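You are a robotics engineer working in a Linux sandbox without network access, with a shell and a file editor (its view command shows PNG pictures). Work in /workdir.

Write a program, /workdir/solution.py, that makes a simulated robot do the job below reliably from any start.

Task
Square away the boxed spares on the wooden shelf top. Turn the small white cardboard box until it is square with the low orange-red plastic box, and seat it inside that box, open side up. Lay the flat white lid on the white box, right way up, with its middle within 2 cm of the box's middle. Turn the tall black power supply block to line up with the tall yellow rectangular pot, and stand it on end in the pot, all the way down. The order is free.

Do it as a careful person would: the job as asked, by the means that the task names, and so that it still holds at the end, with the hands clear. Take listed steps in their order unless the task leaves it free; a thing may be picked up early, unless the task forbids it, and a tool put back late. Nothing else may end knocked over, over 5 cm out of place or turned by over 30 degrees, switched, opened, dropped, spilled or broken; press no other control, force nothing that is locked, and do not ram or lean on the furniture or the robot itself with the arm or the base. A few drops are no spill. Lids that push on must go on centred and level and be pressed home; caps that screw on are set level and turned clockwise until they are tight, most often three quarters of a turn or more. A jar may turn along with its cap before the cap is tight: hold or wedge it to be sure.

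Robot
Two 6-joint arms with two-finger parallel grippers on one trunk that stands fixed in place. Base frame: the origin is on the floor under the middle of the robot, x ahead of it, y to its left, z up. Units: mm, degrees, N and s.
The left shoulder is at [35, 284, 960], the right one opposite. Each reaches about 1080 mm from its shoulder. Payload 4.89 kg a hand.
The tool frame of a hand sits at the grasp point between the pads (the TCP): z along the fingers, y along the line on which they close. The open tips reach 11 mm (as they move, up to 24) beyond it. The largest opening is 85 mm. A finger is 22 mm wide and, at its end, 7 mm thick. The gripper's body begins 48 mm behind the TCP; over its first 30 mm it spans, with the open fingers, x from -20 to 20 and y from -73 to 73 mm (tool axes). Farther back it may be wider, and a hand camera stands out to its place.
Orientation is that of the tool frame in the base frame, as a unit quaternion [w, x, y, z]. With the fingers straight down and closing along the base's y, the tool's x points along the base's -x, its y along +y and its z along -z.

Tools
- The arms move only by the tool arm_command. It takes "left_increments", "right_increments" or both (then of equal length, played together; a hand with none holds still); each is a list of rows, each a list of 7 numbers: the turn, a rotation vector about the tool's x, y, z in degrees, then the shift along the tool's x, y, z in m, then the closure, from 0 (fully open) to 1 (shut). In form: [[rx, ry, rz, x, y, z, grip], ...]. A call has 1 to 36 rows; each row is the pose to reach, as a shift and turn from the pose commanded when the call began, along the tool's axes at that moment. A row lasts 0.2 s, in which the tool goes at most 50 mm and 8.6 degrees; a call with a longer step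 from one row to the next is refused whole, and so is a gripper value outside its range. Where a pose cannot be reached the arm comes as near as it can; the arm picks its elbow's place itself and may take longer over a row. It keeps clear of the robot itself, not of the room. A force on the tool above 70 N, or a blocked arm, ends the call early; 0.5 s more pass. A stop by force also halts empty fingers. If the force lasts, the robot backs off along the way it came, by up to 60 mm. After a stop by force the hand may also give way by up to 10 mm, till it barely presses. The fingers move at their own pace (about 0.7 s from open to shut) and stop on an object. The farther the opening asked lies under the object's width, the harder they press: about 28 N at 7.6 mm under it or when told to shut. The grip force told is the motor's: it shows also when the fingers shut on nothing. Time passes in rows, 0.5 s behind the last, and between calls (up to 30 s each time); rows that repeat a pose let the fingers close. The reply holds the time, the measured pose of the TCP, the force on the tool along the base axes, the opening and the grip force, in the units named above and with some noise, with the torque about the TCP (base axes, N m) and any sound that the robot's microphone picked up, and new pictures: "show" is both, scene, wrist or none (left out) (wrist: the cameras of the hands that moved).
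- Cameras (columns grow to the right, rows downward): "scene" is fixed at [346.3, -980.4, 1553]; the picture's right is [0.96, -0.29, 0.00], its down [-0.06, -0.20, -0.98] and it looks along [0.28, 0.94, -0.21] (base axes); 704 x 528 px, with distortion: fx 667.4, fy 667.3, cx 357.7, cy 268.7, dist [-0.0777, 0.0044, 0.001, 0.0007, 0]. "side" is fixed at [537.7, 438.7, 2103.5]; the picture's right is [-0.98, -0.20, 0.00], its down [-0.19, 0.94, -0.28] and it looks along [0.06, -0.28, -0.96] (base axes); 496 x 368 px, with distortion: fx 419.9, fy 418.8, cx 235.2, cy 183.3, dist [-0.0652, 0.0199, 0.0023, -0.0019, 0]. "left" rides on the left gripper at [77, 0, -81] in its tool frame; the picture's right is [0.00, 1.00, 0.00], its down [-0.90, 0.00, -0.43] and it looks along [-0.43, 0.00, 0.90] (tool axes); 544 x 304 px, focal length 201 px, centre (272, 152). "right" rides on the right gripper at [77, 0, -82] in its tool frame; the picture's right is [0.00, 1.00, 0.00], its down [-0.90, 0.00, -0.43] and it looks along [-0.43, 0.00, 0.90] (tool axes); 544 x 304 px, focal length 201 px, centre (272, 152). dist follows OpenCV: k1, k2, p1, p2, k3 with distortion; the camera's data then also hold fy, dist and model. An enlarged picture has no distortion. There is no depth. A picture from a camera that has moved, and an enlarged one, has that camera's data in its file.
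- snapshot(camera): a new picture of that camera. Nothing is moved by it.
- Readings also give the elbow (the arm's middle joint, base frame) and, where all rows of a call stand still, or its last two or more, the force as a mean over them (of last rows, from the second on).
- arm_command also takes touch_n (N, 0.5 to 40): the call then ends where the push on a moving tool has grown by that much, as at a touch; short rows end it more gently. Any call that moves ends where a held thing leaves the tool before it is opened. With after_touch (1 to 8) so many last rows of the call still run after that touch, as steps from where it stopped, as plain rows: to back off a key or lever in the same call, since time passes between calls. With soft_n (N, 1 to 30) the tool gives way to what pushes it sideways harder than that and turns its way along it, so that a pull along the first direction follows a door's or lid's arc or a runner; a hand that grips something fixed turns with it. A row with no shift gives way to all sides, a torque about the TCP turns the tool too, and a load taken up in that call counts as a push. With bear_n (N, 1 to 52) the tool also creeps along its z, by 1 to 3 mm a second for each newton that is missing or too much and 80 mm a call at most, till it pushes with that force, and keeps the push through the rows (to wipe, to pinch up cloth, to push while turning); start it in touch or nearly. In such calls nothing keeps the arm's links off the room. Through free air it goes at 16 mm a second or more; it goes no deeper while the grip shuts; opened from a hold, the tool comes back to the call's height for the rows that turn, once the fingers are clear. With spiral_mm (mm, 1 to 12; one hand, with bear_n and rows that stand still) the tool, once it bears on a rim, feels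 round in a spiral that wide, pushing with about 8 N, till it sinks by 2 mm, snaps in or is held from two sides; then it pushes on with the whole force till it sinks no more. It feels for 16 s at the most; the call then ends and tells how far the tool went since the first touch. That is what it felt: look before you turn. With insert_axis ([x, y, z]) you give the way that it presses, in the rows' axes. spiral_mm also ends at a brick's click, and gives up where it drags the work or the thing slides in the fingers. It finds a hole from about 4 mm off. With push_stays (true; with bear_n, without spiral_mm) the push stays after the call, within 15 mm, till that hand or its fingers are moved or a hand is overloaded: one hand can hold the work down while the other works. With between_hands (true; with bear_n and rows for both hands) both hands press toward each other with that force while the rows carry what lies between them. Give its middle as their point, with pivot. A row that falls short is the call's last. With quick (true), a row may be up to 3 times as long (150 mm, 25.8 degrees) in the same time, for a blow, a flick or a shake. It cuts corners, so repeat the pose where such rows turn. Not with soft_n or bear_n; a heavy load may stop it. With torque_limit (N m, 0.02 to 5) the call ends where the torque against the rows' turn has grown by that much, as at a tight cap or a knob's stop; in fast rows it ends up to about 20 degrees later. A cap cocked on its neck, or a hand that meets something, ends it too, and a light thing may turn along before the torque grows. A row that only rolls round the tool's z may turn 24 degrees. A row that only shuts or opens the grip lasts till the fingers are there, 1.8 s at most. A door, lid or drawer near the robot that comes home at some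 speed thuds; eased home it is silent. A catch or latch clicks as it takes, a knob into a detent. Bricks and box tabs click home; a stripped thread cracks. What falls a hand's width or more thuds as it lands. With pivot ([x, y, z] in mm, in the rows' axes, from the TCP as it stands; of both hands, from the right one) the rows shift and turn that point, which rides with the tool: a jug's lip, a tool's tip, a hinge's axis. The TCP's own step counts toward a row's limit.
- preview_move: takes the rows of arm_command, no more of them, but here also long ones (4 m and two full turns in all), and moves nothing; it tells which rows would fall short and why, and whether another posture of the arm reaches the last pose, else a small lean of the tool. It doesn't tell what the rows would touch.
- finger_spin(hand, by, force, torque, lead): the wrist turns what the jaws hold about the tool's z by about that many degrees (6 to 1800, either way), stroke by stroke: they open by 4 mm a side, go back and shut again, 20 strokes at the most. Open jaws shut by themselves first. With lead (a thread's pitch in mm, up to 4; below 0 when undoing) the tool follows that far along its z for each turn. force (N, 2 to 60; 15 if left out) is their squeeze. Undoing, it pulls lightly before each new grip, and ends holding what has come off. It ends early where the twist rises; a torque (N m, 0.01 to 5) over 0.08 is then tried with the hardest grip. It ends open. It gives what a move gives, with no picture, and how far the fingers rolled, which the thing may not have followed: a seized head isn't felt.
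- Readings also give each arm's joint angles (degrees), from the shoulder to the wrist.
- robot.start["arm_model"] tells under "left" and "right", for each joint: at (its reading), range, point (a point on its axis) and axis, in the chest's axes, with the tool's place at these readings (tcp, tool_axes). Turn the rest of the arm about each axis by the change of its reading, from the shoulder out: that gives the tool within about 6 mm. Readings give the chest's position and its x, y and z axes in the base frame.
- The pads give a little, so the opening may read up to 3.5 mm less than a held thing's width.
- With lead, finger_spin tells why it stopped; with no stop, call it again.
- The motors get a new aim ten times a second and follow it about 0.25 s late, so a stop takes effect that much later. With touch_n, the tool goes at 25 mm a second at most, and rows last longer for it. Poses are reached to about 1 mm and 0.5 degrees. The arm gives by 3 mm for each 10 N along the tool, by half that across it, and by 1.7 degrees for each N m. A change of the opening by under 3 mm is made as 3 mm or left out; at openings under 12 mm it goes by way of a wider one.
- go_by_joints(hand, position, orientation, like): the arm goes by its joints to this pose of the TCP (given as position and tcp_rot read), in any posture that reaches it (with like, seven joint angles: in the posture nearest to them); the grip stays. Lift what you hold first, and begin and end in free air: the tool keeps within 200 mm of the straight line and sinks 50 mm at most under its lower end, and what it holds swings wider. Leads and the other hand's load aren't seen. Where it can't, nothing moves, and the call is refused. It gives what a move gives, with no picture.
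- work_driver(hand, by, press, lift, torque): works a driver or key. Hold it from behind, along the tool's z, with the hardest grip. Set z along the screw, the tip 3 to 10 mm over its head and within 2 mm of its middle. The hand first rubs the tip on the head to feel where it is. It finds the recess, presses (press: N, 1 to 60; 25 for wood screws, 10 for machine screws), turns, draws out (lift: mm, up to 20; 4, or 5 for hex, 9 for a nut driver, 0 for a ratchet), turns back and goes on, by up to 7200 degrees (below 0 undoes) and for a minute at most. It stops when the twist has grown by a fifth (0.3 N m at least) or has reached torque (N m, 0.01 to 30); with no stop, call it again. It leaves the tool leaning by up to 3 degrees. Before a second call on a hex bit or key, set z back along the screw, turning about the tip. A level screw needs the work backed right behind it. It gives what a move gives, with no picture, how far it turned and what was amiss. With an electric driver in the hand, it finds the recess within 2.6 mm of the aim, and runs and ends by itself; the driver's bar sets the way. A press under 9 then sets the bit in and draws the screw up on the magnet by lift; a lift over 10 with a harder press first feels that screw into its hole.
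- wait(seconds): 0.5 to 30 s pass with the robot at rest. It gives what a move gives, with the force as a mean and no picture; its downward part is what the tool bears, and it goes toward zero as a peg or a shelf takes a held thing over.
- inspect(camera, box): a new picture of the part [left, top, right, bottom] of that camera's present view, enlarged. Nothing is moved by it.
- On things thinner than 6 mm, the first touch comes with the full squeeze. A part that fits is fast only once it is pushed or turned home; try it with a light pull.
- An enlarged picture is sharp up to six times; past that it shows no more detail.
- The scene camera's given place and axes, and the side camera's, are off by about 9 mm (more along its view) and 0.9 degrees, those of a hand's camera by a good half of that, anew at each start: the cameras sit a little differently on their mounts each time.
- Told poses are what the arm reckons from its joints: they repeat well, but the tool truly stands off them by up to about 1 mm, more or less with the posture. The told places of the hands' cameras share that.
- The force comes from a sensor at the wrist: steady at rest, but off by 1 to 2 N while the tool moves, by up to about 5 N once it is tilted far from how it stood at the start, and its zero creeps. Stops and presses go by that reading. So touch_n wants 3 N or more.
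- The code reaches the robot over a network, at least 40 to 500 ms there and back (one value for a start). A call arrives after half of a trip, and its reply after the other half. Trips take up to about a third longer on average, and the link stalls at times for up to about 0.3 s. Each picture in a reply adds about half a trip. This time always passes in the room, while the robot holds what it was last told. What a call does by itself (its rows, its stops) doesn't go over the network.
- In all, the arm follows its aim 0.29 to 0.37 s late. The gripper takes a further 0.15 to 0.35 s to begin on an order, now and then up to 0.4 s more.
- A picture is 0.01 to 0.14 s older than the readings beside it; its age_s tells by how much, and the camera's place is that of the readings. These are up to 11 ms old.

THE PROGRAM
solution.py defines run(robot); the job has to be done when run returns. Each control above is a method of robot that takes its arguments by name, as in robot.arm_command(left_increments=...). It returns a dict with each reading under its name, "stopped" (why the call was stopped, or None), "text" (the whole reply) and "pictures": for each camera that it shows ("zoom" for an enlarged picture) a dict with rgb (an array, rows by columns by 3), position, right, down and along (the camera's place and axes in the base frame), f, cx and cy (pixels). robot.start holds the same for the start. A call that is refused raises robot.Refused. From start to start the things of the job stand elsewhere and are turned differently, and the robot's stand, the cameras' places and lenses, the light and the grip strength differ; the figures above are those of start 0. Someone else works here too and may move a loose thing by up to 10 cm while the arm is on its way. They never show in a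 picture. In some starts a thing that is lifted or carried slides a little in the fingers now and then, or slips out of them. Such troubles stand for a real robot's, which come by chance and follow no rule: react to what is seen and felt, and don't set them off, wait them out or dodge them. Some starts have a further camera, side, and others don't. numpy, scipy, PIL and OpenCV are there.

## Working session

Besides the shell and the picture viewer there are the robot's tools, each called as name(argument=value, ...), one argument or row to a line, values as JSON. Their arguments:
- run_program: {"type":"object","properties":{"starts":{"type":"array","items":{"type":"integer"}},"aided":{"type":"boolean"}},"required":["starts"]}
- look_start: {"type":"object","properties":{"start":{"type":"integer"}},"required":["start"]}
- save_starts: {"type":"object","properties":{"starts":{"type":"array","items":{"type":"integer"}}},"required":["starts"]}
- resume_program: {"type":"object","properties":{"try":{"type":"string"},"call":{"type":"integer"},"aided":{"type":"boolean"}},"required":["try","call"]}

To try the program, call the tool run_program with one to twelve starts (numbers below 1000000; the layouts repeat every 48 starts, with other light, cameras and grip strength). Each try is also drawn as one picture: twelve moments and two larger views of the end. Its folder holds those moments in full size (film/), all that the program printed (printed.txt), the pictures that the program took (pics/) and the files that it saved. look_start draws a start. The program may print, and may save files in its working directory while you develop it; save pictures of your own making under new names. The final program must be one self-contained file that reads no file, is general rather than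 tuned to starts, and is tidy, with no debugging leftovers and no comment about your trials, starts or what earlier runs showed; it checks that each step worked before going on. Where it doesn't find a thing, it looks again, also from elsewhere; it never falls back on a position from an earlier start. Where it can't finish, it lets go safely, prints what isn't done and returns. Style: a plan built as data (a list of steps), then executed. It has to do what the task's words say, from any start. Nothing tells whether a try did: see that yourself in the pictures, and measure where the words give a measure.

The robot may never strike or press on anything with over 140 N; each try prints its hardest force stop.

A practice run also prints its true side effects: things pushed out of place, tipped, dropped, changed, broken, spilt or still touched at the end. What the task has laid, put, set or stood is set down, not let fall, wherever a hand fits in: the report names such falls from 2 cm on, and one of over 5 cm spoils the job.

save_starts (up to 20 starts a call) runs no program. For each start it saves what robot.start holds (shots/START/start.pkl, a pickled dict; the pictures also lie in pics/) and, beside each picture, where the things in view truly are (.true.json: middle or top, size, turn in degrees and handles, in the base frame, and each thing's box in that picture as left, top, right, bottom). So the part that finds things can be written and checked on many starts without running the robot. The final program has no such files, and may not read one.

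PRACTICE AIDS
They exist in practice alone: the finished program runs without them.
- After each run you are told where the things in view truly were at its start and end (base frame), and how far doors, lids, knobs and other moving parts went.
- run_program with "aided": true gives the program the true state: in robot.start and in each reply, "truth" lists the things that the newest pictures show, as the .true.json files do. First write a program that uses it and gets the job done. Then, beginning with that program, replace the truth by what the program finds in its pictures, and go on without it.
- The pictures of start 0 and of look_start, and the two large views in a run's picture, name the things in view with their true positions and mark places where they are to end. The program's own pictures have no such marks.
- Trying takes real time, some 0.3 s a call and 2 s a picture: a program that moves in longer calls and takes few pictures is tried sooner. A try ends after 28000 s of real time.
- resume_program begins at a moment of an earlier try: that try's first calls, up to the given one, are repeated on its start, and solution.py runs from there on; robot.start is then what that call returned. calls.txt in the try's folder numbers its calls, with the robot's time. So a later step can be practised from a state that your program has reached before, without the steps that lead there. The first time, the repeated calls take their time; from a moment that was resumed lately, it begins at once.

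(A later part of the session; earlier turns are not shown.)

```bash
cd /workdir; sed -n 520,1050p dev/lib.py
```

```text
    """The free posture whose camera looks at target most nearly as wished, or None.

    wish holds the distance, the lean of the view from straight down, its bearing from the line between
    the arm's base and the target, and the camera's roll. The view is to pass the spheres in screens.
    """
    grid = np.array(list(itertools.product(wish[0] * np.array([0.85, 1, 1.2, 1.5]), range(10, 71, 10),
                                           range(-80, 81, 20), range(-120, 121, 30))))
    distance, lean, bearing, roll = grid.T
    heading = bearing + np.degrees(np.arctan2(*(target - arm.base)[1::-1]))
    sight = turn(np.outer(heading, UP)) @ turn(np.outer(180 - lean, (0, 1, 0))) @ turn(np.outer(roll + 90, UP))
    cameras = np.tile(np.eye(4), (len(grid), 1, 1))
    cameras[:, :3, :3] = sight @ turn((-AIM_ABOVE_AXIS, 0, 0))
    cameras[:, :3, 3] = target - distance[:, None] * sight[:, :, 2]
    joints = arm.joints(cameras @ inverse(HAND_CAMERA))
    cost = (((grid - wish) / (wish[0] / 5, 12, 25, 45)) ** 2).sum(axis=1) + np.abs(joints - present).max(axis=1) / 150
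    sight_lines = target - np.linspace(100, distance, 9).T[..., None] * sight[:, None, :, 2]
    sight_lines = np.dstack([sight_lines, np.zeros(sight_lines.shape[:2])])
    cost += 8 * soft(np.minimum(sphere_gaps(sight_lines, screens), room.thing_gaps(sight_lines).min(axis=1)), 35, 0)
    order = np.argsort(cost)[:np.isfinite(cost).sum()]
    for batch in np.array_split(order, 1 + len(order) // 60):
        free = batch[free_gaps(room, arm, joints[batch], others) > 30] if len(batch) else batch
        if len(free):
            return joints[free[0]]
    return None


# ---------------------------------------------------------------- pictures

CAMERAS = ("left", "right", "scene", "side")
WOOD = np.array([190.0, 135.0, 80.0])


def wood_colour(rgb):
    """The usual colour of the wood in a picture, or None where it shows too little of it."""
    red, green, blue = rgb[::3, ::3].reshape(-1, 3).T + 3
    hue = (green - 0.62 * blue) / red
    wooden = (red > 90) & (blue > 0.3 * red) & (blue < 0.6 * red) & (hue > 0.4) & (hue < 0.52)
    return np.median([red[wooden], green[wooden], blue[wooden]], axis=1) if wooden.mean() > 0.08 else None


def colour_match(rgb, colour):
    """How well each pixel matches a colour of the job, from 0 to 1."""
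    red, green, blue = np.moveaxis(rgb + 3, -1, 0)
    hue, paleness = (green - 0.62 * blue) / red, blue / red
    if colour == "red":
        return soft(hue, 0.39, 0.34) * soft(paleness, 0.6, 0.5) * soft(red, 28, 42)
    if colour == "yellow":
        return soft(paleness, 0.32, 0.24) * soft(hue, 0.37, 0.42) * soft(red, 35, 55)
    if colour == "white":
        return soft(paleness, 0.5, 0.6) * soft(red, 55, 80) * soft(hue, 0.27, 0.33) * soft(hue, 0.53, 0.48)
    dark = np.maximum(soft(red, 70, 48), soft(red, 165, 110) * soft(paleness, 0.55, 0.65))
    return dark * soft(hue, 0.6, 0.52) * soft(paleness, 0.12, 0.22)


def camera_pose(picture):
    axes = np.c_[picture["right"], picture["down"], picture["along"]]
    return pose(picture["position"], Rotation.from_matrix(axes).as_matrix())


class Lens:
    """Where a camera stands and what it can see, with the robot's spheres as they stand at that moment."""

    def __init__(self, camera, picture, spheres, told=None):
        self.camera = camera
        self.told = self.frame = camera_pose(picture) if told is None else told
        self.focal = np.array([picture["f"], picture.get("fy", picture["f"])])
        self.centre = np.array([picture["cx"], picture["cy"]]) - 0.5
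        self.distortion = picture.get("dist", np.zeros(5))
        self.shape = np.array(picture["rgb"].shape[1::-1])
        self.uncovered = self._uncovered(spheres)

    def correct(self, error):
        """Apply the camera's mounting error: a shift and a turn in its own axes."""
        self.frame = self.told @ pose(error[:3], turn(error[3:]))

    def pixels(self, local):
        """Pixels of points given in the camera's axes; NaN behind or far beside it."""
        depth = np.where(local[..., 2] > 15, local[..., 2], np.nan)
        x, y = local[..., 0] / depth, local[..., 1] / depth
        if np.any(self.distortion):
            k1, k2, p1, p2, k3 = self.distortion
            square = np.where(x * x + y * y < 1.5, x * x + y * y, np.nan)
            radial = 1 + square * (k1 + square * (k2 + square * k3))
            x, y = (x * radial + 2 * p1 * x * y + p2 * (square + 2 * x * x),
                    y * radial + 2 * p2 * x * y + p1 * (square + 2 * y * y))
        return np.stack([x, y], axis=-1) * self.focal + self.centre

    def project(self, points):
        return self.pixels((points - self.frame[:3, 3]) @ self.frame[:3, :3])

    def inside(self, pixels, border=0):
        return ((pixels >= border) & (pixels <= self.shape - 1 - border)).all(axis=-1)

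    def sample(self, image, pixels):
        """The image at pixels (rows, columns, 2); zero outside it."""
        return cv2.remap(image, np.nan_to_num(pixels, nan=-99).astype(np.float32), None, cv2.INTER_LINEAR)

    def _uncovered(self, spheres):
        """1 where no part of the robot lies in the picture."""
        rows, columns = np.mgrid[0:self.shape[1]:4, 0:self.shape[0]:4]
        rays = np.dstack([(np.dstack([columns, rows]) + 1.5 - self.centre) / self.focal, np.ones(rows.shape)])
        rays /= np.linalg.norm(rays, axis=-1, keepdims=True)
        centres = (spheres[:, :3] - self.told[:3, 3]) @ self.told[:3, :3]
        distances, radii = np.linalg.norm(centres, axis=1), spheres[:, 3] + 2
        keep = distances > radii + 25
        cosines = np.sqrt(1 - (radii[keep] / distances[keep]) ** 2)
        free = (rays @ (centres[keep] / distances[keep, None]).T < cosines).all(axis=-1)
        return cv2.resize(free.astype(np.float32), None, fx=4, fy=4)[:self.shape[1], :self.shape[0]]


class View(Lens):
    """A picture, with its colours balanced on the wood, and the lens that took it."""

    def __init__(self, camera, picture, spheres, last_wood=WOOD):
        super().__init__(camera, picture, spheres)
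        self.rgb = cv2.GaussianBlur(picture["rgb"].astype(np.float32), (0, 0), 0.7)
        wood = wood_colour(self.rgb)
        self.wood = last_wood if wood is None else wood
        self.rgb *= WOOD / self.wood


# ---------------------------------------------------------------- fitting outlines

RESTING = np.diag([20, 20, 0.15, 0.1, 0.1, 15]) ** 2
STEADY = np.diag([2, 2, 0.15, 0.1, 0.1, 1.5]) ** 2
KNOWN = np.diag([0.8, 0.8, 0.15, 0.1, 0.1, 0.4]) ** 2
LOOSE = np.diag([12, 12, 10, 10, 10, 10]) ** 2
NEAR_REACHES = (8, 5, 3.5, 2.5, 2.5)
FAR_REACHES = (14, 9, 6, 4, 2.5, 2.5)
WIDE_REACHES = (45, 35, 25, 16, *NEAR_REACHES)
FOOT_HEIGHT = 10
VIEW_JITTER = (0.5, 0.5, 0.5, 0.05, 0.05, 0.05)
CONTRASTS = {"red": np.array([0.9, -2, 1.24]), "yellow": np.array([0, 0.59, -1]), "white": np.array([-0.42, 0, 1])}


def pinched(tool, frame):
    """The freedom of a thing at frame that can slide and swing between the pads."""
    effect = block_diag(tool[:3, :3], tool[:3, :3])
    effect[:3, 3:] = np.radians(np.cross(tool[:3, :3].T, frame[:3, 3] - tool[:3, 3])).T
    return effect @ np.diag([6, 0.6, 6, 0.4, 5, 0.4]) ** 2 @ effect.T


@functools.cache
def outline_corners(kind):
    """The corner points of a thing's convex hull, in its own frame."""
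    angles = np.radians([0, 30, 60, 90])
    arc = np.c_[np.cos(angles), np.sin(angles)] if kind.corner else np.ones((1, 2))
    return np.array([(*(signs * (np.array(kind.size[:2]) / 2 - 0.3 - kind.corner + (kind.corner - inset) * along)),
                      height)
                     for height, inset in kind.levels for signs in np.array([(1, 1), (1, -1), (-1, 1), (-1, -1)])
                     for along in arc])


def behind_box(eye, points, frame, size, margin=0.0):
    """Which points a box that stands on frame hides from the eye."""
    half = np.asarray(size) / 2
    start = (eye - frame[:3, 3]) @ frame[:3, :3] - UP * half
    rays = (points - eye) @ frame[:3, :3] + 1e-9
    a, b = (-half - margin - start) / rays, (half + margin - start) / rays
    near, far = np.minimum(a, b).max(axis=-1), np.maximum(a, b).min(axis=-1)
    return (near < far) & (near < 1) & (far > 0)


def outline(view, name, things, lid_upturned=False):
    """Points on the visible outline of a thing in a view: in its own frame, as pixels, and their outward normals."""
    corners = outline_corners(UPTURNED_LID if name == "lid" and lid_upturned else KINDS[name])
    pixels = view.project(place(things[name], corners))
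    ahead = np.isfinite(pixels[:, 0])
    points, normals = [np.zeros((0, 3))], [np.zeros((0, 2))]
    if ahead.all():
        hull = cv2.convexHull(pixels.astype(np.float32), returnPoints=False)[:, 0]
        for a, b in zip(hull, np.roll(hull, 1)):
            along = pixels[b] - pixels[a]
            count = int(min(np.linalg.norm(corners[b] - corners[a]) / 5, np.linalg.norm(along) / 2))
            if count >= 2:
                normal = np.array([along[1], -along[0]]) / np.linalg.norm(along)
                points.append(np.linspace(corners[a], corners[b], count + 2)[1:-1])
                normals.append(np.tile(normal * np.sign(normal @ (pixels[a] - pixels.mean(axis=0))), (count, 1)))
    points, normals = np.vstack(points), np.vstack(normals)
    world = place(things[name], points)
    pixels = view.project(world)
    seen = view.inside(pixels, 4)
    if seen.any():
        seen &= view.sample(view.uncovered, pixels[None])[0] > 0.9
    for other, frame in things.items():
        if other != name:
            seen &= ~behind_box(view.frame[:3, 3], world, frame, KINDS[other].size, 3 if other == "lid" else 0.8)
    return points[seen], pixels[seen], normals[seen]


def find_edges(view, colour, pixels, normals, reach):
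    """Where the colour ends along each normal, in pixels from the given point, and how plainly (0 to 1)."""
    span = int(np.ceil(reach.max())) + 8
    offsets = np.arange(-span, span + 1)
    lines = pixels[:, None] + offsets[:, None] * normals[:, None]
    sideways = normals[:, None, ::-1] * (1, -1)
    rgb = np.mean([view.sample(view.rgb, lines + step * sideways) for step in (-1.5, 0, 1.5)], axis=0)
    share = colour_match(rgb, colour) * view.inside(lines)
    slopes = np.gradient(rgb, axis=1)
    change = -slopes @ CONTRASTS[colour] if colour in CONTRASTS else 0.25 * np.linalg.norm(slopes, axis=-1)
    within = np.max([np.roll(share, shift, axis=1) for shift in (1, 2, 3, 4, 6)], axis=0)
    beyond = np.mean([np.roll(share, -shift, axis=1) for shift in (2, 3, 4)], axis=0)
    if colour == "black":  # Seen at a slant, the glossy faces are only a darker mirror of the room.
        brightness = rgb.sum(axis=-1) + 10
        darkening = np.roll(brightness, 3, axis=1) / np.roll(brightness, -3, axis=1)
        within = np.maximum(within, 0.6 * soft(darkening, 0.96, 0.8))
    peak = (change >= np.roll(change, 1, axis=1)) & (change > np.roll(change, -1, axis=1))
    plainness = peak * view.inside(lines, 2) * within * (1 - 0.7 * beyond) \
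        * change / (abs(change) + 2.5) * (change > 0.6)
    nearness = (np.abs(offsets) <= reach[:, None] + 0.5) / (1 + 0.5 * (offsets / reach[:, None]) ** 2)
    rows, best = np.arange(len(pixels)), np.clip((plainness * nearness).argmax(axis=1), 1, 2 * span - 1)
    before, at, after = (change[rows, best + step] for step in (-1, 0, 1))
    finer = np.clip((before - after) / np.minimum(2 * (before - 2 * at + after), -1e-9), -0.5, 0.5)
    return offsets[best] + finer, plainness[rows, best] * (nearness[rows, best] > 0)


@dataclass
class Calibration:
    """The cameras' mounting errors (six numbers each) and, last, the shelf top's offset from its nominal height."""
    values: np.ndarray = field(default_factory=lambda: np.zeros(25))
    spread: np.ndarray = field(default_factory=lambda: np.diag(
        np.r_[[3.5] * 3, [0.4] * 3, [3.5] * 3, [0.4] * 3, [9] * 3, [0.8] * 3, [9] * 3, [0.8] * 3, 2.0] ** 2))

    @staticmethod
    def slot(camera):
        return 6 * CAMERAS.index(camera) + np.arange(6)

    def apply(self, views):
        for view in views:
            view.correct(self.values[self.slot(view.camera)])


@dataclass
class Fit:
    things: dict
    calibration: Calibration
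    support: dict
    in_view: dict
    doubt: dict


def support_of(tally):
    """The share of outline points on an edge, from each camera's (hits, points); one camera may be blocked."""
    hits, points = tally.sum(axis=0)
    return max(hits / (points + 10), ((hits - tally[:, 0]) / (points - tally[:, 1] + 25)).max() - 0.05)


def fit_outlines(views, things, freedoms, calibration, reaches=FAR_REACHES, lid_upturned=False):
    """Adjust the things named in freedoms, and the calibration, till the outlines lie on the pictures' edges.

    freedoms gives, for each such thing, the covariance of its pose (shifts, then turns, along the base axes).
    reaches tells how far edges are looked for in each round. The result holds, for each thing, the share of its
    outline that lies on an edge (support), the number of outline points in view and the doubt left about its place.
    """
    names = list(freedoms)
    thing_slots = {name: 25 + 6 * index + np.arange(6) for index, name in enumerate(names)}
    view_slots = 25 + 6 * len(names) + np.arange((6 + len(names)) * len(views)).reshape(-1, 6 + len(names))
    sigmas = np.tile([*VIEW_JITTER] + [0.5] * len(names), len(views))
    prior = block_diag(*map(np.linalg.inv, (calibration.spread, *freedoms.values())), np.diag(sigmas ** -2.0))
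    state = np.zeros(len(prior))

    def posed():
        for view, slots in zip(views, view_slots):
            slot = calibration.slot(view.camera)
            view.correct(calibration.values[slot] + state[slot] + state[slots[:6]] * (view.camera in HANDS))
        return {**things, **{name: pose(things[name][:3, 3] + state[slots[:3]] + UP * state[24],
                                        turn(state[slots[3:]]) @ things[name][:3, :3])
                             for name, slots in thing_slots.items()}}

    for reach in reaches:
        now, edges = posed(), []
        for (view, slots), name in itertools.product(zip(views, view_slots), names):
            points, pixels, normals = outline(view, name, now, lid_upturned)
            if len(points):
                scale = view.focal[0] / ((place(now[name], points) - view.frame[:3, 3]) @ view.frame[:3, 2])
                offsets, plainness = find_edges(view, KINDS[name].colour, pixels, normals, np.maximum(reach * scale, 2))
                own = slots[[*range(6), 6 + names.index(name)]]
                edges.append((view, own, name, points, pixels + offsets[:, None] * normals, normals, scale, plainness))
        for _ in range(3):
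            now, matrix, vector = posed(), prior.copy(), -prior @ state
            tallies = {name: np.zeros((len(CAMERAS), 2)) for name in names}
            for view, slots, name, points, found, normals, scale, plainness in edges:
                world = place(now[name], points)
                local = (world - view.frame[:3, 3]) @ view.frame[:3, :3]
                misses = np.nan_to_num(dot(found - view.pixels(local), normals) - state[slots[6]], nan=99)
                slope = np.c_[normals, -dot(normals, local[:, :2]) / local[:, 2]] * scale[:, None]
                pull = slope @ view.frame[:3, :3].T
                by_camera = -np.c_[slope, np.radians(np.cross(local, slope))]
                jacobian = np.c_[by_camera, by_camera * (view.camera in HANDS), np.ones(len(points)),
                                 pull, np.radians(np.cross(world - now[name][:3, 3], pull)), pull[:, 2]]
                noise = np.hypot(0.4, 0.4 * scale) * np.where(points[:, 2] < FOOT_HEIGHT, 2.5, 1)
                tolerance = np.hypot(1.2 * noise, 0.25 * reach * scale)
                weights = plainness / (1 + (misses / tolerance) ** 2) ** 2 / (2 * noise) ** 2
                index = np.r_[calibration.slot(view.camera), slots, thing_slots[name], 24]
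                matrix[np.ix_(index, index)] += jacobian.T @ (weights[:, None] * jacobian)
                vector[index] += jacobian.T @ (weights * misses)
                hits = soft(plainness, 0.05, 0.3) * (np.abs(misses) < np.hypot(1.0, 1.5 * scale))
                tallies[name][CAMERAS.index(view.camera)] += hits.sum(), len(hits)
            state += np.linalg.solve(matrix, vector)
    spread, now = np.linalg.inv(matrix), posed()
    drift = np.diag(np.r_[np.tile([0.1, 0.1, 0.1, 0.015, 0.015, 0.015], 4), 0.05] ** 2)
    calibration.apply(views)
    return Fit(now, Calibration(calibration.values + state[:25], spread[:25, :25] + drift),
               {name: support_of(tallies[name]) for name in names}, {name: tallies[name][:, 1].sum() for name in names},
               {name: np.sqrt(np.diag(spread)[slots[:3]].sum()) for name, slots in thing_slots.items()})


# ---------------------------------------------------------------- searching

SEARCH_STEP = 5.0


def likely_poses(views, name, others, plane, radius, count=4, sunk=0):
    """The (score, pose) pairs that best explain the thing's colour in all views, with the thing standing on a plane.

    The search goes round the plane's origin. With sunk, the thing reaches that far below the plane, out of sight.
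    """
    size = np.subtract(KINDS[name].size, UP * sunk)
    steps = np.arange(-radius, radius + 1, SEARCH_STEP)
    ground = np.dstack([*np.meshgrid(steps, steps, indexing="ij"), np.zeros((len(steps),) * 2)])
    layers = []
    for share in (0.2, 0.55, 0.9) if size[2] > 20 else (1,):
        points = place(plane, ground + UP * share * size[2])
        total, weight = np.zeros(ground.shape[:2]), np.full(ground.shape[:2], 0.4)
        for view in views:
            pixels = view.project(points)
            seen = view.sample(view.uncovered, pixels)
            for other, frame in others.items():
                seen = seen * ~behind_box(view.frame[:3, 3], points, frame, KINDS[other].size)
            total += seen * colour_match(view.sample(view.rgb, pixels), KINDS[name].colour)
            weight += seen
        layers.append((total / weight) ** 2)
    solid = np.mean(layers, axis=0).astype(np.float32)
    x, y = np.mgrid[-22:23, -22:23] * SEARCH_STEP
    yaws, scores = np.arange(0, 180, 7.5), []
    for yaw in np.radians(yaws):
        excess = np.maximum(abs(x * np.cos(yaw) + y * np.sin(yaw)) - size[0] / 2,
                            abs(y * np.cos(yaw) - x * np.sin(yaw)) - size[1] / 2)
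        inner = soft(excess, 2.5, -2.5)
        ring = (1 - inner) * soft(excess, 24, 18)
        scores.append(cv2.filter2D(solid, -1, inner / inner.sum() - ring / ring.sum(), borderType=cv2.BORDER_CONSTANT))
    scores, found = np.array(scores), []
    for _ in range(count):
        turned, row, column = np.unravel_index(scores.argmax(), scores.shape)
        if scores[turned, row, column] < 0.08:
            break
        found.append((scores[turned, row, column], plane @ upright(*ground[row, column, :2], -sunk, yaws[turned])))
        near = np.linalg.norm(ground - ground[row, column], axis=-1) < 40
        scores[(abs(wrap(yaws - yaws[turned], 180)) < 40)[:, None, None] & near] = 0
    return found


def rim_planes(name, frame):
    """The planes in which a flat thing may lie that rests on this thing's rim: level, or leaning over an edge."""
    half = np.array(KINDS[name].size) * (0.5, 0.5, 1)
    yield frame @ pose(UP * half)
    for side, lean in itertools.product(range(4), (-20, 15, 30, 45, 60, 75)):
        yield frame @ pose(rotation=turn(UP * 90 * side)) @ pose((half[side % 2], 0, half[2]), turn((0, lean, 0)))


def lid_face(views, things, grid):
    """For each view that faces the lid's upper side: its brightness on a grid of x, y, and where that is seen."""
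    frame = things["lid"]
    points = place(frame, np.dstack([grid, np.full(grid.shape[:2], KINDS["lid"].size[2])]))
    for view in views:
        pixels, sight = view.project(points), view.frame[:3, 3] - frame[:3, 3]
        seen = view.sample(view.uncovered, pixels) > 0.9
        for other in things.keys() - {"lid", "box"}:
            seen &= ~behind_box(view.frame[:3, 3], points, things[other], KINDS[other].size)
        if sight @ frame[:3, 2] > 0.33 * np.linalg.norm(sight):
            yield view.sample(view.rgb, pixels)[..., 2], seen


def evenness(views, things):
    """How evenly bright the lid's top looks, from 0 to 1; this tells it from the opening of its box."""
    grid = np.dstack(np.meshgrid(np.linspace(-44, 44, 9), (-21, -7, 7, 21)))
    ratios = [np.divide(*np.percentile(brightness[seen] + 10, (15, 85)))
              for brightness, seen in lid_face(views, things, grid) if seen.sum() > 20]
    return np.median(ratios or [1.0])


def shows_plug(views, things):
    """Whether the lid's upper face is the smaller one, that of its plug; None where the views do not tell."""
    length, width, _ = KINDS["lid"].size
    steps = np.arange(-10, 5, 0.4)
    scans = [np.c_[x + 0 * steps, side * (width / 2 + steps)] for x in np.linspace(-42, 42, 12) for side in (-1, 1)]
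    scans += [np.c_[side * (length / 2 + steps), y + 0 * steps] for y in np.linspace(-18, 18, 6) for side in (-1, 1)]
    insets = []
    for brightness, seen in lid_face(views, things, np.array(scans)):
        slopes = np.abs(np.gradient(np.log(brightness + 30), axis=1))
        edges = (slopes > 0.02) & (slopes >= ndimage.maximum_filter1d(slopes, 3, axis=1))
        usable = (seen.all(axis=1) & edges.any(axis=1)).reshape(-1, 2).all(axis=1)
        insets.extend(-steps[edges.argmax(axis=1)].reshape(-1, 2).mean(axis=1)[usable])
    return bool(np.percentile(insets, 25) > PLUG_INSET / 2 + 0.2) if len(insets) >= 10 else None


# ---------------------------------------------------------------- mapping the clutter

MAP_REACH = 380
SPOOL_RADIUS = 100
SPOOL_WIDTH = 60
RIM_STEP = 4.0
LEAST_RIM_SCORE = 0.05


def edge_volume(views, ground):
    """How plainly the views show an edge at each point (level, row, column) of a grid over the ground."""
    images = []
    for view in views:
        slopes = np.linalg.norm(np.dstack(np.gradient(np.log(view.rgb + 25), axis=(0, 1))), axis=-1)
        edges = slopes / (slopes + 0.03)
        images.append(np.dstack([(edges - cv2.GaussianBlur(edges, (0, 0), 4)) * view.uncovered, view.uncovered]))
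    layers = []
    for level in np.arange(0, 2 * SPOOL_RADIUS + 3 * RIM_STEP, RIM_STEP):
        total = sum(view.sample(image, view.project(ground + UP * level)) for view, image in zip(views, images))
        layers.append(total[..., 0] / (total[..., 1] + 2))
    return np.array(layers)


def find_spools(views, things, top):
    """The spool that stands on its rims and the stack of lying ones, as cylinders (frame, length) where they show."""
    places = np.array([frame[:2, 3] for frame in things.values()])
    axes = map(np.arange, places.min(axis=0) - MAP_REACH, places.max(axis=0) + MAP_REACH, (RIM_STEP, RIM_STEP))
    ground = np.dstack(np.meshgrid(*axes, top, indexing="ij"))
    border = int((SPOOL_RADIUS + SPOOL_WIDTH) / RIM_STEP)
    volume = np.pad(edge_volume(views, ground), ((0, 0), (border, border), (border, border)))
    layers = np.lib.stride_tricks.sliding_window_view(volume, ground.shape[:2], axis=(1, 2))
    circle = turn(np.outer(range(0, 360, 5), UP)) @ (SPOOL_RADIUS, 0, 0)
    on_rims = pose((0, SPOOL_WIDTH / 2, SPOOL_RADIUS), turn((90, 0, 0)))
    standing = [(upright(0, 0, 0, yaw) @ on_rims, SPOOL_WIDTH) for yaw in range(0, 180, 3)]
    stacks = [(np.eye(4), height) for height in np.arange(SPOOL_WIDTH, 2 * SPOOL_RADIUS + 1, RIM_STEP)]
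    found = []
    for shapes in (standing, stacks):
        scores = []
        for frame, length in shapes:
            rims = place(frame, np.vstack([circle, circle + UP * length]))
            cells = np.round(rims[rims[:, 2] > 22] / RIM_STEP).astype(int)
            scores.append(sum(layers[z, border + x, border + y] for x, y, z in cells) / len(cells))
        shape, row, column = np.unravel_index(np.argmax(scores), np.shape(scores))
        if scores[shape][row, column] > LEAST_RIM_SCORE:
            found.append((shifted(shapes[shape][0], ground[row, column]), shapes[shape][1]))
    return found


def spool_distance(points, spools):
    """The distance of points from the nearest of the spools; below 0 inside it."""
    distance = np.full(points.shape[:-1], np.inf)
    for frame, length in spools:
        x, y, z = np.moveaxis(place(inverse(frame), points), -1, 0)
        excess = np.stack([np.hypot(x, y) - SPOOL_RADIUS, np.abs(z - length / 2) - length / 2], axis=-1)
        distance = np.minimum(distance, signed_length(excess) - RIM_STEP / 2)
    return distance


def clutter_distances(views, things, top):
    """For each cell of a grid over the shelf top, its distance from all but the (name, pose) things of the job."""
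    spools = find_spools(views, dict(things), top)
    cells = np.moveaxis(np.indices((*GRID_SHAPE, GRID_LEVELS)), 0, -1) * CELL + (*GRID_ORIGIN, top + CELL / 2)
    free = cells[..., 2] > top + clutter_heights(views, things, spools, top)[..., None]
    return np.minimum(ndimage.distance_transform_edt(free, sampling=CELL) - CELL / 2, spool_distance(cells, spools))


def clutter_heights(views, things, spools, top):
    """A grid of the heights of what stands on the shelf besides the things and spools, from edges in the views."""
    shape = np.array(GRID_SHAPE) * 2
    ground = np.dstack([*((np.indices(shape) - 0.5) * CELL / 2 + GRID_ORIGIN[:, None, None]), np.full(shape, top)])
    from_things = np.min([box_distance(ground + UP, frame, KINDS[name].size) for name, frame in things], axis=0)
    window = ndimage.find_objects((from_things < MAP_REACH).astype(int))[0]
    ground, from_things = ground[window], from_things[window]
    images = [np.log(view.rgb + 25) for view in views]
    levels = np.arange(0, 430, 7.0)
    agreement = np.array([edge_agreement(views, images, ground + UP * level) for level in levels], np.float32)
    solid = (agreement > 0.27) & (agreement >= ndimage.maximum_filter(agreement, (9, 3, 3)) - 0.04)
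    solid &= (from_things > 12) & (levels > 25)[:, None, None]
    level, row, column = np.nonzero(solid)
    points = ground[row, column] + np.outer(levels[level], UP)
    from_known = [box_distance(points, frame, KINDS[name].size) for name, frame in things]
    solid[level, row, column] = np.min([*from_known, spool_distance(points, spools)], axis=0) > 22
    labels, _ = ndimage.label(ndimage.maximum_filter(solid, 3))
    solid &= (np.bincount(labels[solid], minlength=labels.max() + 1) >= 14)[labels]
    heights = np.zeros(shape)
    heights[window] = (solid * (levels[:, None, None] + 4)).max(axis=0)
    return heights.reshape(GRID_SHAPE[0], 2, GRID_SHAPE[1], 2).max(axis=(1, 3))


def edge_agreement(views, images, points):
    """How well the views' patterns correlate on a level grid of points."""
    patterns, count = [], 0
    for view, image in zip(views, images):
        pixels = view.project(points)
        patch = view.sample(image, pixels)
        patch = patch - cv2.blur(patch, (5, 5))
        seen = cv2.erode(view.sample(view.uncovered, pixels), np.ones((7, 7))) > 0.9
        patterns.append(patch * (seen / np.sqrt(cv2.blur(dot(patch, patch), (5, 5)) + 0.003))[..., None])
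        count = count + seen
    total = np.sum(patterns, axis=0)
    shared = cv2.blur(dot(total, total) - sum(dot(pattern, pattern) for pattern in patterns), (5, 5))
    return shared / (count * (count - 1) + 4) * (count >= 4)


# ---------------------------------------------------------------- planning a move

PLUG_DEPTH = 8
LIFT = 22
LEAST_GAP = 4
RIM_CLEARANCES = (28, 14)
ENTRY_LEANS = (0, 6, 12)
TIP_CLEARANCE = 2.2
KNUCKLE_POINTS = np.array([(x, 0, z) for x in (-9, 0, 9) for z in (-26, -36, -46)])
DIRECT_ENOUGH = 14
REGRASP_COST = 3
SWIVEL_TURN = 30
SLOPES = (50, 56, 62, 68)
ROLL_HEIGHT = 130
STEEP = 50
CLUTTER_ALLOWANCES = (0, 8, 16, 24)


@dataclass
class Grasp:
    """The tool's pose in a thing's frame. toward is the level direction from the thing to the hand."""
    tool: np.ndarray
    toward: np.ndarray
    cost: float


@dataclass
class Move:
    """One handling of a thing, with the tool's poses along each stretch. With no target, it ends on the shelf."""
    style: str
    name: str
```

```bash
cd /workdir; sed -n 1050,1560p dev/lib.py
```

```text
    name: str
    target: str | None
    hand: str
    opening: float
    grasp: Grasp
    goal: np.ndarray
    approach: np.ndarray
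    carry: np.ndarray
    descent: np.ndarray | None
    retreat: np.ndarray
    cost: float


def open_width(name):
    return KINDS[name].size[1] + 15


def grip_spots(name, tilt):
    """Groups of TCP places (back from the thing's middle, height, cost) for fingers that lean by tilt."""
    tip = tip_reach(KINDS[name].size[1])
    sine, cosine = np.sin(np.radians(tilt)), np.cos(np.radians(tilt))
    lowest = tip * cosine + 11 * sine
    if name == "lid":
        return [[((tip * sine - 11 * cosine) * min(1, tilt / 20) + back, TIP_CLEARANCE + lowest, tilt / 20 + back / 10)
                 for back in backs] for backs in ((0, 10, 20), (30, 36), (44,))]
    if name == "box":
        return [[(back, 57 + lowest, tilt / 40 + back / 15) for back in backs] for backs in ((0, 5, 10), (15, 22, 30))]
    return [[(back, level, 15 * max(0, back - 3 * sine) / (level - 97) + max(0, level - lowest - 145) / 12)
             for back in range(0, 31, 2) for level in levels]
            for levels in (range(152, 161, 4), range(164, 170, 2), range(171, 184, 2))]


@functools.cache
def grasps(name):
    """The ways to pinch a thing across its width between the pads, with the fingers leaning along its length."""
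    size, found = KINDS[name].size, []
    body = hand_spheres(size[1])[1]
    for tilt, heading in itertools.product(range(-85, 86, 5), (0, 180)):
        toward = turn(UP * heading) @ (-1.0 if tilt >= 0 else 1.0, 0, 0)
        for spots in grip_spots(name, abs(tilt)):
            for back, level, cost in sorted(spots, key=lambda spot: spot[2]):
                tool = tool_pose(back * toward + UP * level, heading, tilt)
                spheres = carried(tool[None], body)[0]
                if box_distance(place(tool, KNUCKLE_POINTS), np.eye(4), size).min() > 0 \
                        and (spheres[:, 2] - spheres[:, 3]).min() > 6:
                    camera_below = max(0, -tilt - 25) / 40
                    found.append(Grasp(tool, toward, cost + camera_below))
                    break
    return found


def hold_depth(name, in_hand):
    """How far a thing could sink between the pads before they lose it, from the tool's pose in its frame."""
    _, width, height = KINDS[name].size
    return height - place(in_hand, [(x, 0, tip_reach(width)) for x in (-11, 11)])[:, 2].min()


def possible_sag(name, in_hand):
    """How far each point of a held thing's skin could sink if it slid or swung in the fingers."""
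    levers = np.abs(skin(name)[:, 0] - in_hand[0, 3])
    return np.maximum(min(25, hold_depth(name, in_hand)), levers * (0.8 if name == "lid" else 0.3))


def seat(room, target):
    """The pose that a thing has when it rests in or on the target."""
    depth = KINDS[target].floor or KINDS[target].size[2] - PLUG_DEPTH
    return room.things[target] @ pose(UP * depth)


def holders(room, name, frame):
    """The things in or on which a thing at frame rests."""
    return [other for other, holder in room.things.items() if other != name
            and box_distance(frame[:3, 3] * (1, 1, 0) + UP * holder[2, 3], holder, KINDS[other].size) < 8
            and holder[2, 3] < frame[2, 3] + 2]


def clear_height(room, name, frame, clearance):
    """How far a thing at frame has to rise to be clear of what it rests in or on."""
    rims = [room.things[other][2, 3] + KINDS[other].size[2] + clearance for other in holders(room, name, frame)]
    return max([frame[2, 3] + LIFT, *rims]) - frame[2, 3]


def stretch_gap(room, arm, others, name, tools, opening, grasp=None, beside=()):
    """The least gap along the tool poses, or -inf where the arm cannot follow them.

    With a grasp the thing rides along; the things named in beside may touch it and come near the finger tips.
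    """
    joints = arm.joints(tools)
    if not np.isfinite(joints).all() or np.abs(np.diff(joints, axis=0)).max(initial=0) > 25:
        return -np.inf
    fingers, body = (carried(tools, spheres) for spheres in hand_spheres(opening))
    if room.thing_gaps(fingers, [name]).min() < -2.5 or room.top_gaps(fingers).min() < 0:
        return -np.inf
    gaps = [room.arm_gaps(arm, joints, [name] * (grasp is not None)).min(), room.gaps(body, [name]).min() + 4,
            room.thing_gaps(fingers, [name, *beside]).min() + 3, room.clutter_gaps(fingers).min(),
            sphere_gaps(np.concatenate([arm.link_spheres(joints), body], axis=1), others).min() - 15]
    if grasp is not None:
        load = carried(tools @ inverse(grasp.tool), skin(name))
        gaps += [room.thing_gaps(load, [name, *beside]).min() + 3, room.clutter_gaps(load).min() + 4]
    return min(gaps)


def gap_cost(gap):
    return np.inf if gap < LEAST_GAP else (max(0, 28 - gap) / 9) ** 2


def posture_cost(arm, tools):
    """Grows as a posture nears the arm's full stretch, a joint's end or a straight wrist."""
    play = arm.play(arm.joints(tools))
    return np.nan_to_num(((np.maximum(0, 18 - play) / 11) ** 2).sum(axis=1), nan=np.inf, posinf=np.inf)


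def way_in(room, arm, others, name, tool, opening):
    """The best straight way for open fingers from free air to tool, round the thing name; with its cost."""
    best = np.inf, None
    spheres = np.vstack(hand_spheres(FULL_OPENING))
    beside = holders(room, name, room.things[name])
    for raised in (0, 0.6, 3):
        direction = (raised * UP - tool[:3, 2]) / np.linalg.norm(raised * UP - tool[:3, 2])
        starts = np.array([shifted(tool, direction * distance) for distance in range(50, 141, 10)])
        clear = np.minimum(room.gaps(carried(starts, spheres)).min(axis=1), 22)
        tools = line(starts[clear.argmax()], tool)
        cost = posture_cost(arm, tools[:1])[0] / 2 + raised / 10 + gap_cost(clear.max() + 6)
        if cost < best[0]:
            cost += gap_cost(stretch_gap(room, arm, others, name, tools, opening, beside=beside))
            best = min(best, (cost, tools), key=lambda option: option[0])
    return best


def way_down(room, arm, others, name, grasp, goal):
    """The best way for a held thing from free air down to goal; with its cost.

    A thing that goes deep into another may enter leaning toward the hand, and straightens as it sinks.
    """
    best, beside = (np.inf, None), holders(room, name, goal)
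    for clearance, lean in itertools.product(RIM_CLEARANCES, ENTRY_LEANS if "pot" in beside else (0,)):
        height = clear_height(room, name, goal, clearance) + KINDS[name].size[0] / 2 * np.sin(np.radians(lean))
        hover = goal @ pose(UP * height, turn(lean * np.cross(UP, grasp.toward)))
        cost = posture_cost(arm, np.array([hover, goal]) @ grasp.tool).sum() \
            + lean / 4 + (RIM_CLEARANCES[0] - clearance) / 9
        if cost < best[0]:
            tools = line(hover, goal, step=12) @ grasp.tool
            cost += gap_cost(stretch_gap(room, arm, others, name, tools, KINDS[name].size[1], grasp, beside))
            best = min(best, (cost, tools), key=lambda option: option[0])
    return best


def carry_routes(start, end, count=150):
    """Routes for a held thing, as lists of its poses: straight, staying low at first, and round about."""
    low, high = sorted((start[2, 3], end[2, 3]))
    swing = wrap(yaw_of(end) - yaw_of(start))

    def via(share, level, turned, offset=(0, 0)):
        return upright(*(start + share * (end - start))[:2, 3] + offset, level, yaw_of(start) + turned)

    yield [start, end]
    for share, extra in itertools.product((0, 0.15, 0.3, 0.45, 0.6), (0, 12, 24)):
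        for turned in (share + 0.25, 1):
            yield [start, via(share, start[2, 3], share * swing), via(share + 0.1, high + extra, turned * swing), end]
    random = np.random.default_rng(0)
    for index, spread in enumerate(np.linspace(0, 1, count)):
        change = swing - 360 * np.sign(swing) * (index % 4 == 3 and abs(swing) > 90)
        yield [start, *(via(share, max(low, high + random.uniform(-120, 130) * spread ** 0.5),
                            change * np.clip(share + random.normal(0, 0.5 * spread), 0, 1),
                            random.normal(0, 110 * spread, 2))
                        for share in sorted(random.uniform(0, 1, 2) ** 2)), end]


def route_cost(room, stops):
    """Grows with a route's length, with how far a thing could fall along it and as it strays off the shelf."""
    cost = max(0, -room.shelf_margins(np.array(stops)[:, :3, 3]).min()) / 15
    for a, b in zip(stops, stops[1:]):
        distance, angle = apart(a, b)
        height = (a + b)[2, 3] / 2 - room.top - LIFT
        cost += max(distance, 1.5 * angle) / 200 + height * np.linalg.norm((b - a)[:2, 3]) / 15000
    return cost


def way_across(room, arm, others, name, grasp, first, last):
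    """The best way for a held thing between the tool poses first and last; with its cost."""
    routes = carry_routes(first @ inverse(grasp.tool), last @ inverse(grasp.tool))
    own_gap = stretch_gap(room, arm, others, name, first[None], KINDS[name].size[1], grasp)
    best = np.inf, None
    for cost, stops in sorted(((route_cost(room, stops), stops) for stops in routes), key=lambda route: route[0]):
        if cost >= best[0]:
            break
        tools = np.vstack([line(a, b, step=15)[1:] for a, b in zip(stops, stops[1:])]) @ grasp.tool
        cost += posture_cost(arm, tools).max() / 2
        if cost < best[0]:
            gap = stretch_gap(room, arm, others, name, tools, KINDS[name].size[1], grasp)
            cost += gap_cost(max(gap, LEAST_GAP) if gap > own_gap - 0.5 > -10 else gap)
            best = min(best, (cost, tools), key=lambda option: option[0])
    return best


def plan_delivery(room, arm, others, name, grasp, first, goal):
    """The cost and the stretches (carry, descent, retreat) that take a held thing from the tool pose first to goal."""
    cost, descent = way_down(room, arm, others, name, grasp, goal)
    if descent is not None:
        extra, retreat = way_in(room.with_thing(name, goal), arm, others, name, descent[-1], open_width(name))
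        if retreat is not None:
            more, carry = way_across(room, arm, others, name, grasp, first, descent[0])
            if carry is not None:
                return cost + extra / 2 + more / 2, (carry, descent, retreat[::-1])
    return np.inf, None


def lifted(room, name, frame):
    return shifted(frame, UP * clear_height(room, name, frame, RIM_CLEARANCES[-1]))


def reach_costs(room, arm, name, frame):
    """For each grasp, how hard the arm finds it to hold the thing at frame and just above it."""
    tools = np.array([grasp.tool for grasp in grasps(name)])
    above = shifted(frame, (lifted(room, name, frame) - frame)[:3, 3] * 0.8)
    return (posture_cost(arm, frame @ tools) + posture_cost(arm, above @ tools)) / 2


def both_ends(goal):
    return goal, goal @ pose(rotation=turn(UP * 180))


def pinch_costs(room, name):
    """The cost of each grasp on the thing as it lies; the tips must pinch nothing else, and failed grasps cost more."""
    width = KINDS[name].size[1]
    tools = room.things[name] @ np.array([grasp.tool for grasp in grasps(name)])
    tips = carried(tools, np.array([(x, y, tip_reach(width), 0)
                                    for x in (-11, 11) for y in (3 - width / 2, width / 2 - 3)]))
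    clear = np.minimum(room.thing_gaps(tips, [name]), room.top_gaps(tips)).min(axis=1) > 1
    failures = [sum(max(apart(tool, failed)) < 14 for failed in room.shunned) for tool in tools]
    return np.where(clear, [grasp.cost for grasp in grasps(name)], np.inf) + 4 * np.array(failures)


def plan_picks(room, arms, name):
    """For each hand, the cost of taking the thing from where it is by each grasp, and the approach to it."""
    start, picks = room.things[name], {}
    for hand, arm in arms.items():
        costs = 1.5 * reach_costs(room, arm, name, start) + pinch_costs(room, name)
        ways = [way_in(room, arm, parked_rest(arms[other_hand(hand)]), name, start @ grasp.tool, open_width(name))
                if cost < np.inf else (np.inf, None) for cost, grasp in zip(costs, grasps(name))]
        picks[hand] = costs + [way[0] for way in ways], [way[1] for way in ways]
    return picks


def plan_move(room, arms, name, picks, goal, target, limit=np.inf, patience=20):
    """The cheapest Move that takes the thing to goal (either end first), or None if none costs under limit."""
    start = room.things[name]
    options = [(cost + 2 * reach + apart(start, end)[1] / 200, cost, hand, end, grasp, approach)
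               for hand, end in itertools.product(HANDS, both_ends(goal))
               for cost, approach, reach, grasp
               in zip(*picks[hand], reach_costs(room, arms[hand], name, end), grasps(name))]
    best, raised = None, lifted(room, name, start)
    for bound, pick_cost, hand, end, grasp, approach in sorted(options, key=lambda option: option[0]):
        if bound >= limit or patience == 0:
            break
        arm, others = arms[hand], parked_rest(arms[other_hand(hand)])
        if pick_cost + way_down(room, arm, others, name, grasp, end)[0] + 1 < limit:
            patience -= 1
            cost, stretches = plan_delivery(room, arm, others, name, grasp, raised @ grasp.tool, end)
            if pick_cost + cost < limit:
                limit = pick_cost + cost
                best = Move("lift", name, target, hand, open_width(name), grasp, end, approach, *stretches, limit)
    return best


def turns_over(grasp):
    """Whether a grasp holds the lid by its end, with fingers that lean enough to turn it over."""
    return abs(grasp.tool[0, 3]) > 40 and tilt_of(grasp.tool) < 142


def plan_turn_over(room, arms, name, picks, limit=np.inf):
    """The cheapest Move that takes the lid by one end, rolls the wrist and stands it aslant, to tip over."""
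    start, best, size = room.things[name], None, KINDS[name].size
    if tilt_of(start) > 3 or holders(room, name, start):
        return None
    goal = upright(*start[:2, 3], room.top, yaw_of(start))
    for hand, arm in arms.items():
        others = parked_rest(arms[other_hand(hand)])
        options = itertools.product(zip(*picks[hand], grasps(name)), SLOPES, (-90, 90))
        for (cost, approach, grasp), slope, roll in options:
            cost += slope / 20
            if cost < limit and turns_over(grasp):
                far_end = pose(-grasp.toward * size[0] / 2)
                aslant = goal @ far_end @ pose(-2 * UP, turn(slope * np.cross(grasp.toward, UP))) @ inverse(far_end)
                first, last = start @ grasp.tool, aslant @ pose(UP * size[2], turn((180, 0, 0))) @ grasp.tool
                before, after = (pose((*tool[:2, 3], room.top + ROLL_HEIGHT), tool[:3, :3]) for tool in (first, last))
                halfway = pose((before + after)[:3, 3] / 2, before[:3, :3] @ turn(UP * roll))
                carry = np.vstack([line(shifted(first, UP * LIFT), before), line(before, halfway),
                                   line(halfway, after)])
                descent = line(after, last)
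                tools = np.vstack([carry, descent])
                cost += posture_cost(arm, tools).max() \
                    + gap_cost(stretch_gap(room, arm, others, name, tools, size[1], grasp))
                if cost < limit:
                    extra, retreat = way_in(room.with_thing(name, goal), arm, others, name, last, open_width(name))
                    if cost + extra / 2 < limit:
                        limit = cost + extra / 2
                        best = Move("turn over", name, None, hand, open_width(name), grasp, goal,
                                    approach, carry, descent, retreat[::-1], limit)
    return best


@functools.cache
def parked_rest(idle_arm):
    """Spheres round the rest of the robot while the other arm is parked."""
    return np.vstack([whole_arm(idle_arm, parking(idle_arm))[0], MAST])


def rest_spots(room, name, near):
    """Free upright poses on the shelf for a thing, the nearest to the pose near first."""
    steps = np.arange(-8, 9) * 40
    changes = sorted(itertools.product(steps, steps, range(-80, 81, 20)), key=np.linalg.norm)
    spots = np.array([upright(near[0, 3] + x, near[1, 3] + y, room.top, yaw_of(near) + yaw) for x, y, yaw in changes])
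    spots = spots[room.shelf_margins(carried(spots, skin(name))).min(axis=1) > -10]
    return spots[room.standing_room(name, spots) > 14] if len(spots) else spots


def plan_transfer(room, arms, name, target):
    """The Move that gets the thing to the target, or right way up; where that is hard, one to set it down elsewhere."""
    start, goal = room.things[name], seat(room, target)

    def finish(room, picks, limit, patience):
        if room.upturned(name):
            return plan_turn_over(room, arms, name, picks, limit)
        return plan_move(room, arms, name, picks, goal, target, limit, patience)

    picks = plan_picks(room, arms, name)
    best = finish(room, picks, np.inf, 20)
    limit = best.cost if best else np.inf
    if limit < DIRECT_ENOUGH:
        return best
    pick_costs = np.array([picks[hand][0] for hand in HANDS])
    grasp_costs = [grasp.cost for grasp in grasps(name)]

    def reaches(frame):
        return np.array([[reach_costs(room, arms[hand], name, end) for hand in HANDS] for end in both_ends(frame)])

    at_goal, spots = reaches(goal).min(axis=0) + grasp_costs, []
    if room.upturned(name):
        at_goal = np.where([turns_over(grasp) for grasp in grasps(name)], grasp_costs, np.inf)
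    for spot in rest_spots(room, name, start)[:300]:
        at_spot = reaches(spot)
        crowding = gap_cost(room.standing_room(name, [spot])[0] / 2)
        bound = (pick_costs + at_spot).min() + (at_spot + at_goal).min() + apart(start, spot)[0] / 100 + crowding
        spots.append((bound, spot))
    for rank, (bound, spot) in enumerate(sorted(spots, key=lambda option: option[0])[:20]):
        if bound == np.inf or limit < DIRECT_ENOUGH + rank:
            break
        first = plan_move(room, arms, name, picks, spot, None, 2 * (limit - REGRASP_COST), patience=4)
        if first:
            then = room.with_thing(name, first.goal)
            second = finish(then, plan_picks(then, arms, name), limit - REGRASP_COST - first.cost / 2, 4)
            if second:
                best, limit = first, REGRASP_COST + first.cost / 2 + second.cost
    return best


def plan_slide(room, arms, style, name, opening, options):
    """The cheapest Move that slides the thing over the shelf, out of the (cost, grasp, goal) options; or None."""
    start, best, limit = room.things[name], None, np.inf
    fingers = np.vstack(hand_spheres(opening))
    for (hand, arm), (cost, grasp, goal) in itertools.product(arms.items(), options):
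        tools = line(start, goal, step=10) @ grasp.tool
        cost += posture_cost(arm, tools).max()
        if cost < limit:
            others = parked_rest(arms[other_hand(hand)])
            extra, approach = way_in(room, arm, others, name, tools[0], opening)
            more, retreat = way_in(room.with_thing(name, goal), arm, others, name, tools[-1], opening)
            cost += extra + more + gap_cost(stretch_gap(room, arm, others, name, tools, opening))
            if cost < limit:
                spheres = carried(approach, fingers)
                if (box_distance(spheres[..., :3], start, KINDS[name].size) - spheres[..., 3]).min() > 0:
                    limit = cost
                    best = Move(style, name, None, hand, opening, grasp, goal,
                                approach, tools, None, retreat[::-1], limit)
    return best


def plan_swivel(room, arms, name):
    """A Move that takes the thing askew and turns it where it stands, toward a grasp that an arm can reach."""
    start, options = room.things[name], []
    if name == "lid" or tilt_of(start) > 2 or holders(room, name, start):
        return None
    for skew in (-25, -18, -10, 10, 18, 25):
        goal = start @ pose(rotation=turn(UP * np.sign(skew) * SWIVEL_TURN))
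        if room.standing_room(name, line(start, goal)).min() > 5:
            for grasp in grasps(name):
                askew = pose(grasp.tool[:3, 3], turn(UP * skew) @ grasp.tool[:3, :3])
                options.append((abs(skew) / 5, replace(grasp, tool=askew), goal))
    return plan_slide(room, arms, "swivel", name, FULL_OPENING, options)


def plan_drag(room, arms, name):
    """A Move that draws the lid away from other things under the shut finger tips; a steep lid by its top edge."""
    start, size = room.things[name], KINDS[name].size
    if name != "lid" or place(start, skin(name)[:, :3])[:, 2].min() > room.top + 8:
        return None
    spots = np.array(list(itertools.product((-30, 0, 30), (-12, 0, 12), size[2:])), float)
    headroom = 6 + tilt_of(start) / 4
    if tilt_of(start) > STEEP:
        uphill = np.abs(start[2, :2]).argmax()
        spots[:, uphill], spots[:, 2], headroom = np.copysign(size[uphill] / 2, start[2, uphill]), size[2] / 2, 12
    goals = []
    for distance, bearing in itertools.product((30, 50, 75), range(0, 360, 20)):
        way = line(start, shifted(start, turn(UP * bearing) @ (distance, 0, 0)), step=8)
        gaps = room.standing_room(name, way)
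        if gaps.min() > gaps[0] - 1.5 and gaps[-1] > gaps[0] + 15:
            overhang = max(0, 10 - room.shelf_margins(way[-1, :3, 3]))
            goals.append((distance / 2 - min(gaps[-1], 50) + 2 * overhang, way[-1]))
    goals, options = sorted(goals, key=lambda option: option[0])[:2], []
    for spot, heading, tilt in itertools.product(np.unique(spots, axis=0), range(0, 360, 30), (0, 20)):
        tips = place(start, spot) + UP * (headroom + tilt / 5)
        grasp = Grasp(inverse(start) @ tool_pose(tips, heading, tilt) @ pose((0, 0, -tip_reach(0))), UP, 0)
        cost = np.hypot(*spot[:2]) / 15 + tilt / 20 + (tips[2] - room.top) / 10
        options += [(cost + rank, grasp, goal) for rank, (_, goal) in enumerate(goals)]
    return plan_slide(room, arms, "drag", name, 0, sorted(options, key=lambda option: option[0]))


def plan_next_move(room, arms, name, target, may_slide):
    """The next Move toward putting the thing in or on the target, as far from the clutter as can be; or None."""
    above_flange = shifted(room.things[name], UP * FLANGE * room.upturned(name))
    for planner in (functools.partial(plan_transfer, target=target), *(plan_swivel, plan_drag) * may_slide):
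        for room.clutter_allowance in CLUTTER_ALLOWANCES:
            move = planner(room.with_thing(name, above_flange), arms, name)
            if move:
                return move
    room.clutter_allowance = 0
    return None


# ---------------------------------------------------------------- looking

SURVEY_WISHES = ((500, 40, 50, -20), (470, 30, 10, -70), (450, 35, -30, -80))
CLOSER_WISHES = ((340, 35, 30, -30), (340, 20, -20, -60), (320, 50, 0, 0), (420, 30, 60, -30))
WATCH_WISH = (370, 55, 30, -20)
SWEEP_BEARINGS = (0, -45, 45)
SEARCH_SWING = 14
SURE_SUPPORT = 0.58
SURE_DOUBT = 2.5
LEAST_IN_VIEW = 40
LEAST_EVENNESS = 0.7
RIM_AS_LID = KINDS["box"].size[2] - KINDS["lid"].size[2]
CLOSE_UP_MARGIN = 22
CONTAINERS = {"block": "pot", "box": "tray"}
NESTING = {"block": ("pot",), "pot": ("block",), "box": ("tray",), "tray": ("box",), "lid": ("tray", "box")}


def mirrored(wish, hand):
    """A viewpoint wish, given for the left hand, as it holds for either hand."""
    return np.array(wish) * ((1, 1, 1, 1) if hand == "left" else (1, 1, -1, -1))


def middle(name, frame):
    return place(frame, UP * KINDS[name].size[2] / 2)


def through_wall(points, container, frame):
    """Whether points lie, below a container's rim, both within it and outside it."""
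    size, local = KINDS[container].size, place(inverse(frame), points)
    beyond = (np.abs(local[local[:, 2] < size[2] - 5, :2]) - np.array(size[:2]) / 2).max(axis=1)
    return (beyond < -6).any() and (beyond > 6).any()


class Eyes:
    """Takes pictures and keeps the room's things up to date."""

    def __init__(self, body):
        self.body, self.room = body, body.room
        self.first_pictures = body.robot.start["pictures"]
        self.cameras = [camera for camera in CAMERAS if camera in self.first_pictures]
        self.mounts = {hand: inverse(body.tool(hand)) @ camera_pose(self.first_pictures[hand]) for hand in HANDS}
        self.woods = dict.fromkeys(CAMERAS, WOOD)
        self.calibration = Calibration()

    def robot_spheres(self):
        return np.vstack([self.body.spheres(hand) for hand in HANDS])

    def view(self, camera, picture):
        view = View(camera, picture, self.robot_spheres(), self.woods[camera])
        self.woods[camera] = view.wood
        self.calibration.apply([view])
        return view

    def snapshot(self, camera):
        return self.view(camera, self.body.robot.snapshot(camera=camera)["pictures"][camera])

    def close_ups(self, names, things, cameras=None):
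        """From each camera that sees the things, enlarged pictures of them: one for all that lie close together."""
        views = []
        for camera in cameras or self.cameras:
            told = self.body.tool(camera) @ self.mounts[camera] if camera in HANDS else None
            lens = Lens(camera, self.first_pictures[camera], self.robot_spheres(), told)
            self.calibration.apply([lens])
            boxes = []
            for name in names:
                if len(outline(lens, name, things)[0]) >= 10:
                    pixels = lens.project(place(things[name], outline_corners(KINDS[name])))
                    distance = np.linalg.norm(middle(name, things[name]) - lens.frame[:3, 3])
                    margin = CLOSE_UP_MARGIN * lens.focal / distance
                    box = np.clip([pixels.min(0) - margin, pixels.max(0) + margin], 0, lens.shape)
                    boxes = joined(boxes, box, lens.shape)
            for box in boxes:
                if (np.ptp(box, axis=0) / lens.shape).max() > 0.85:
                    views.append(self.snapshot(camera))
                else:
                    reply = self.body.robot.inspect(camera=camera, box=box.round().astype(int).ravel().tolist())
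                    views.append(self.view(camera, reply["pictures"]["zoom"]))
        return views

    def aim(self, hand, point, wish, others=None, screens=MAST):
        """Take an empty hand to where its camera looks at the point; False where it cannot get there."""
```

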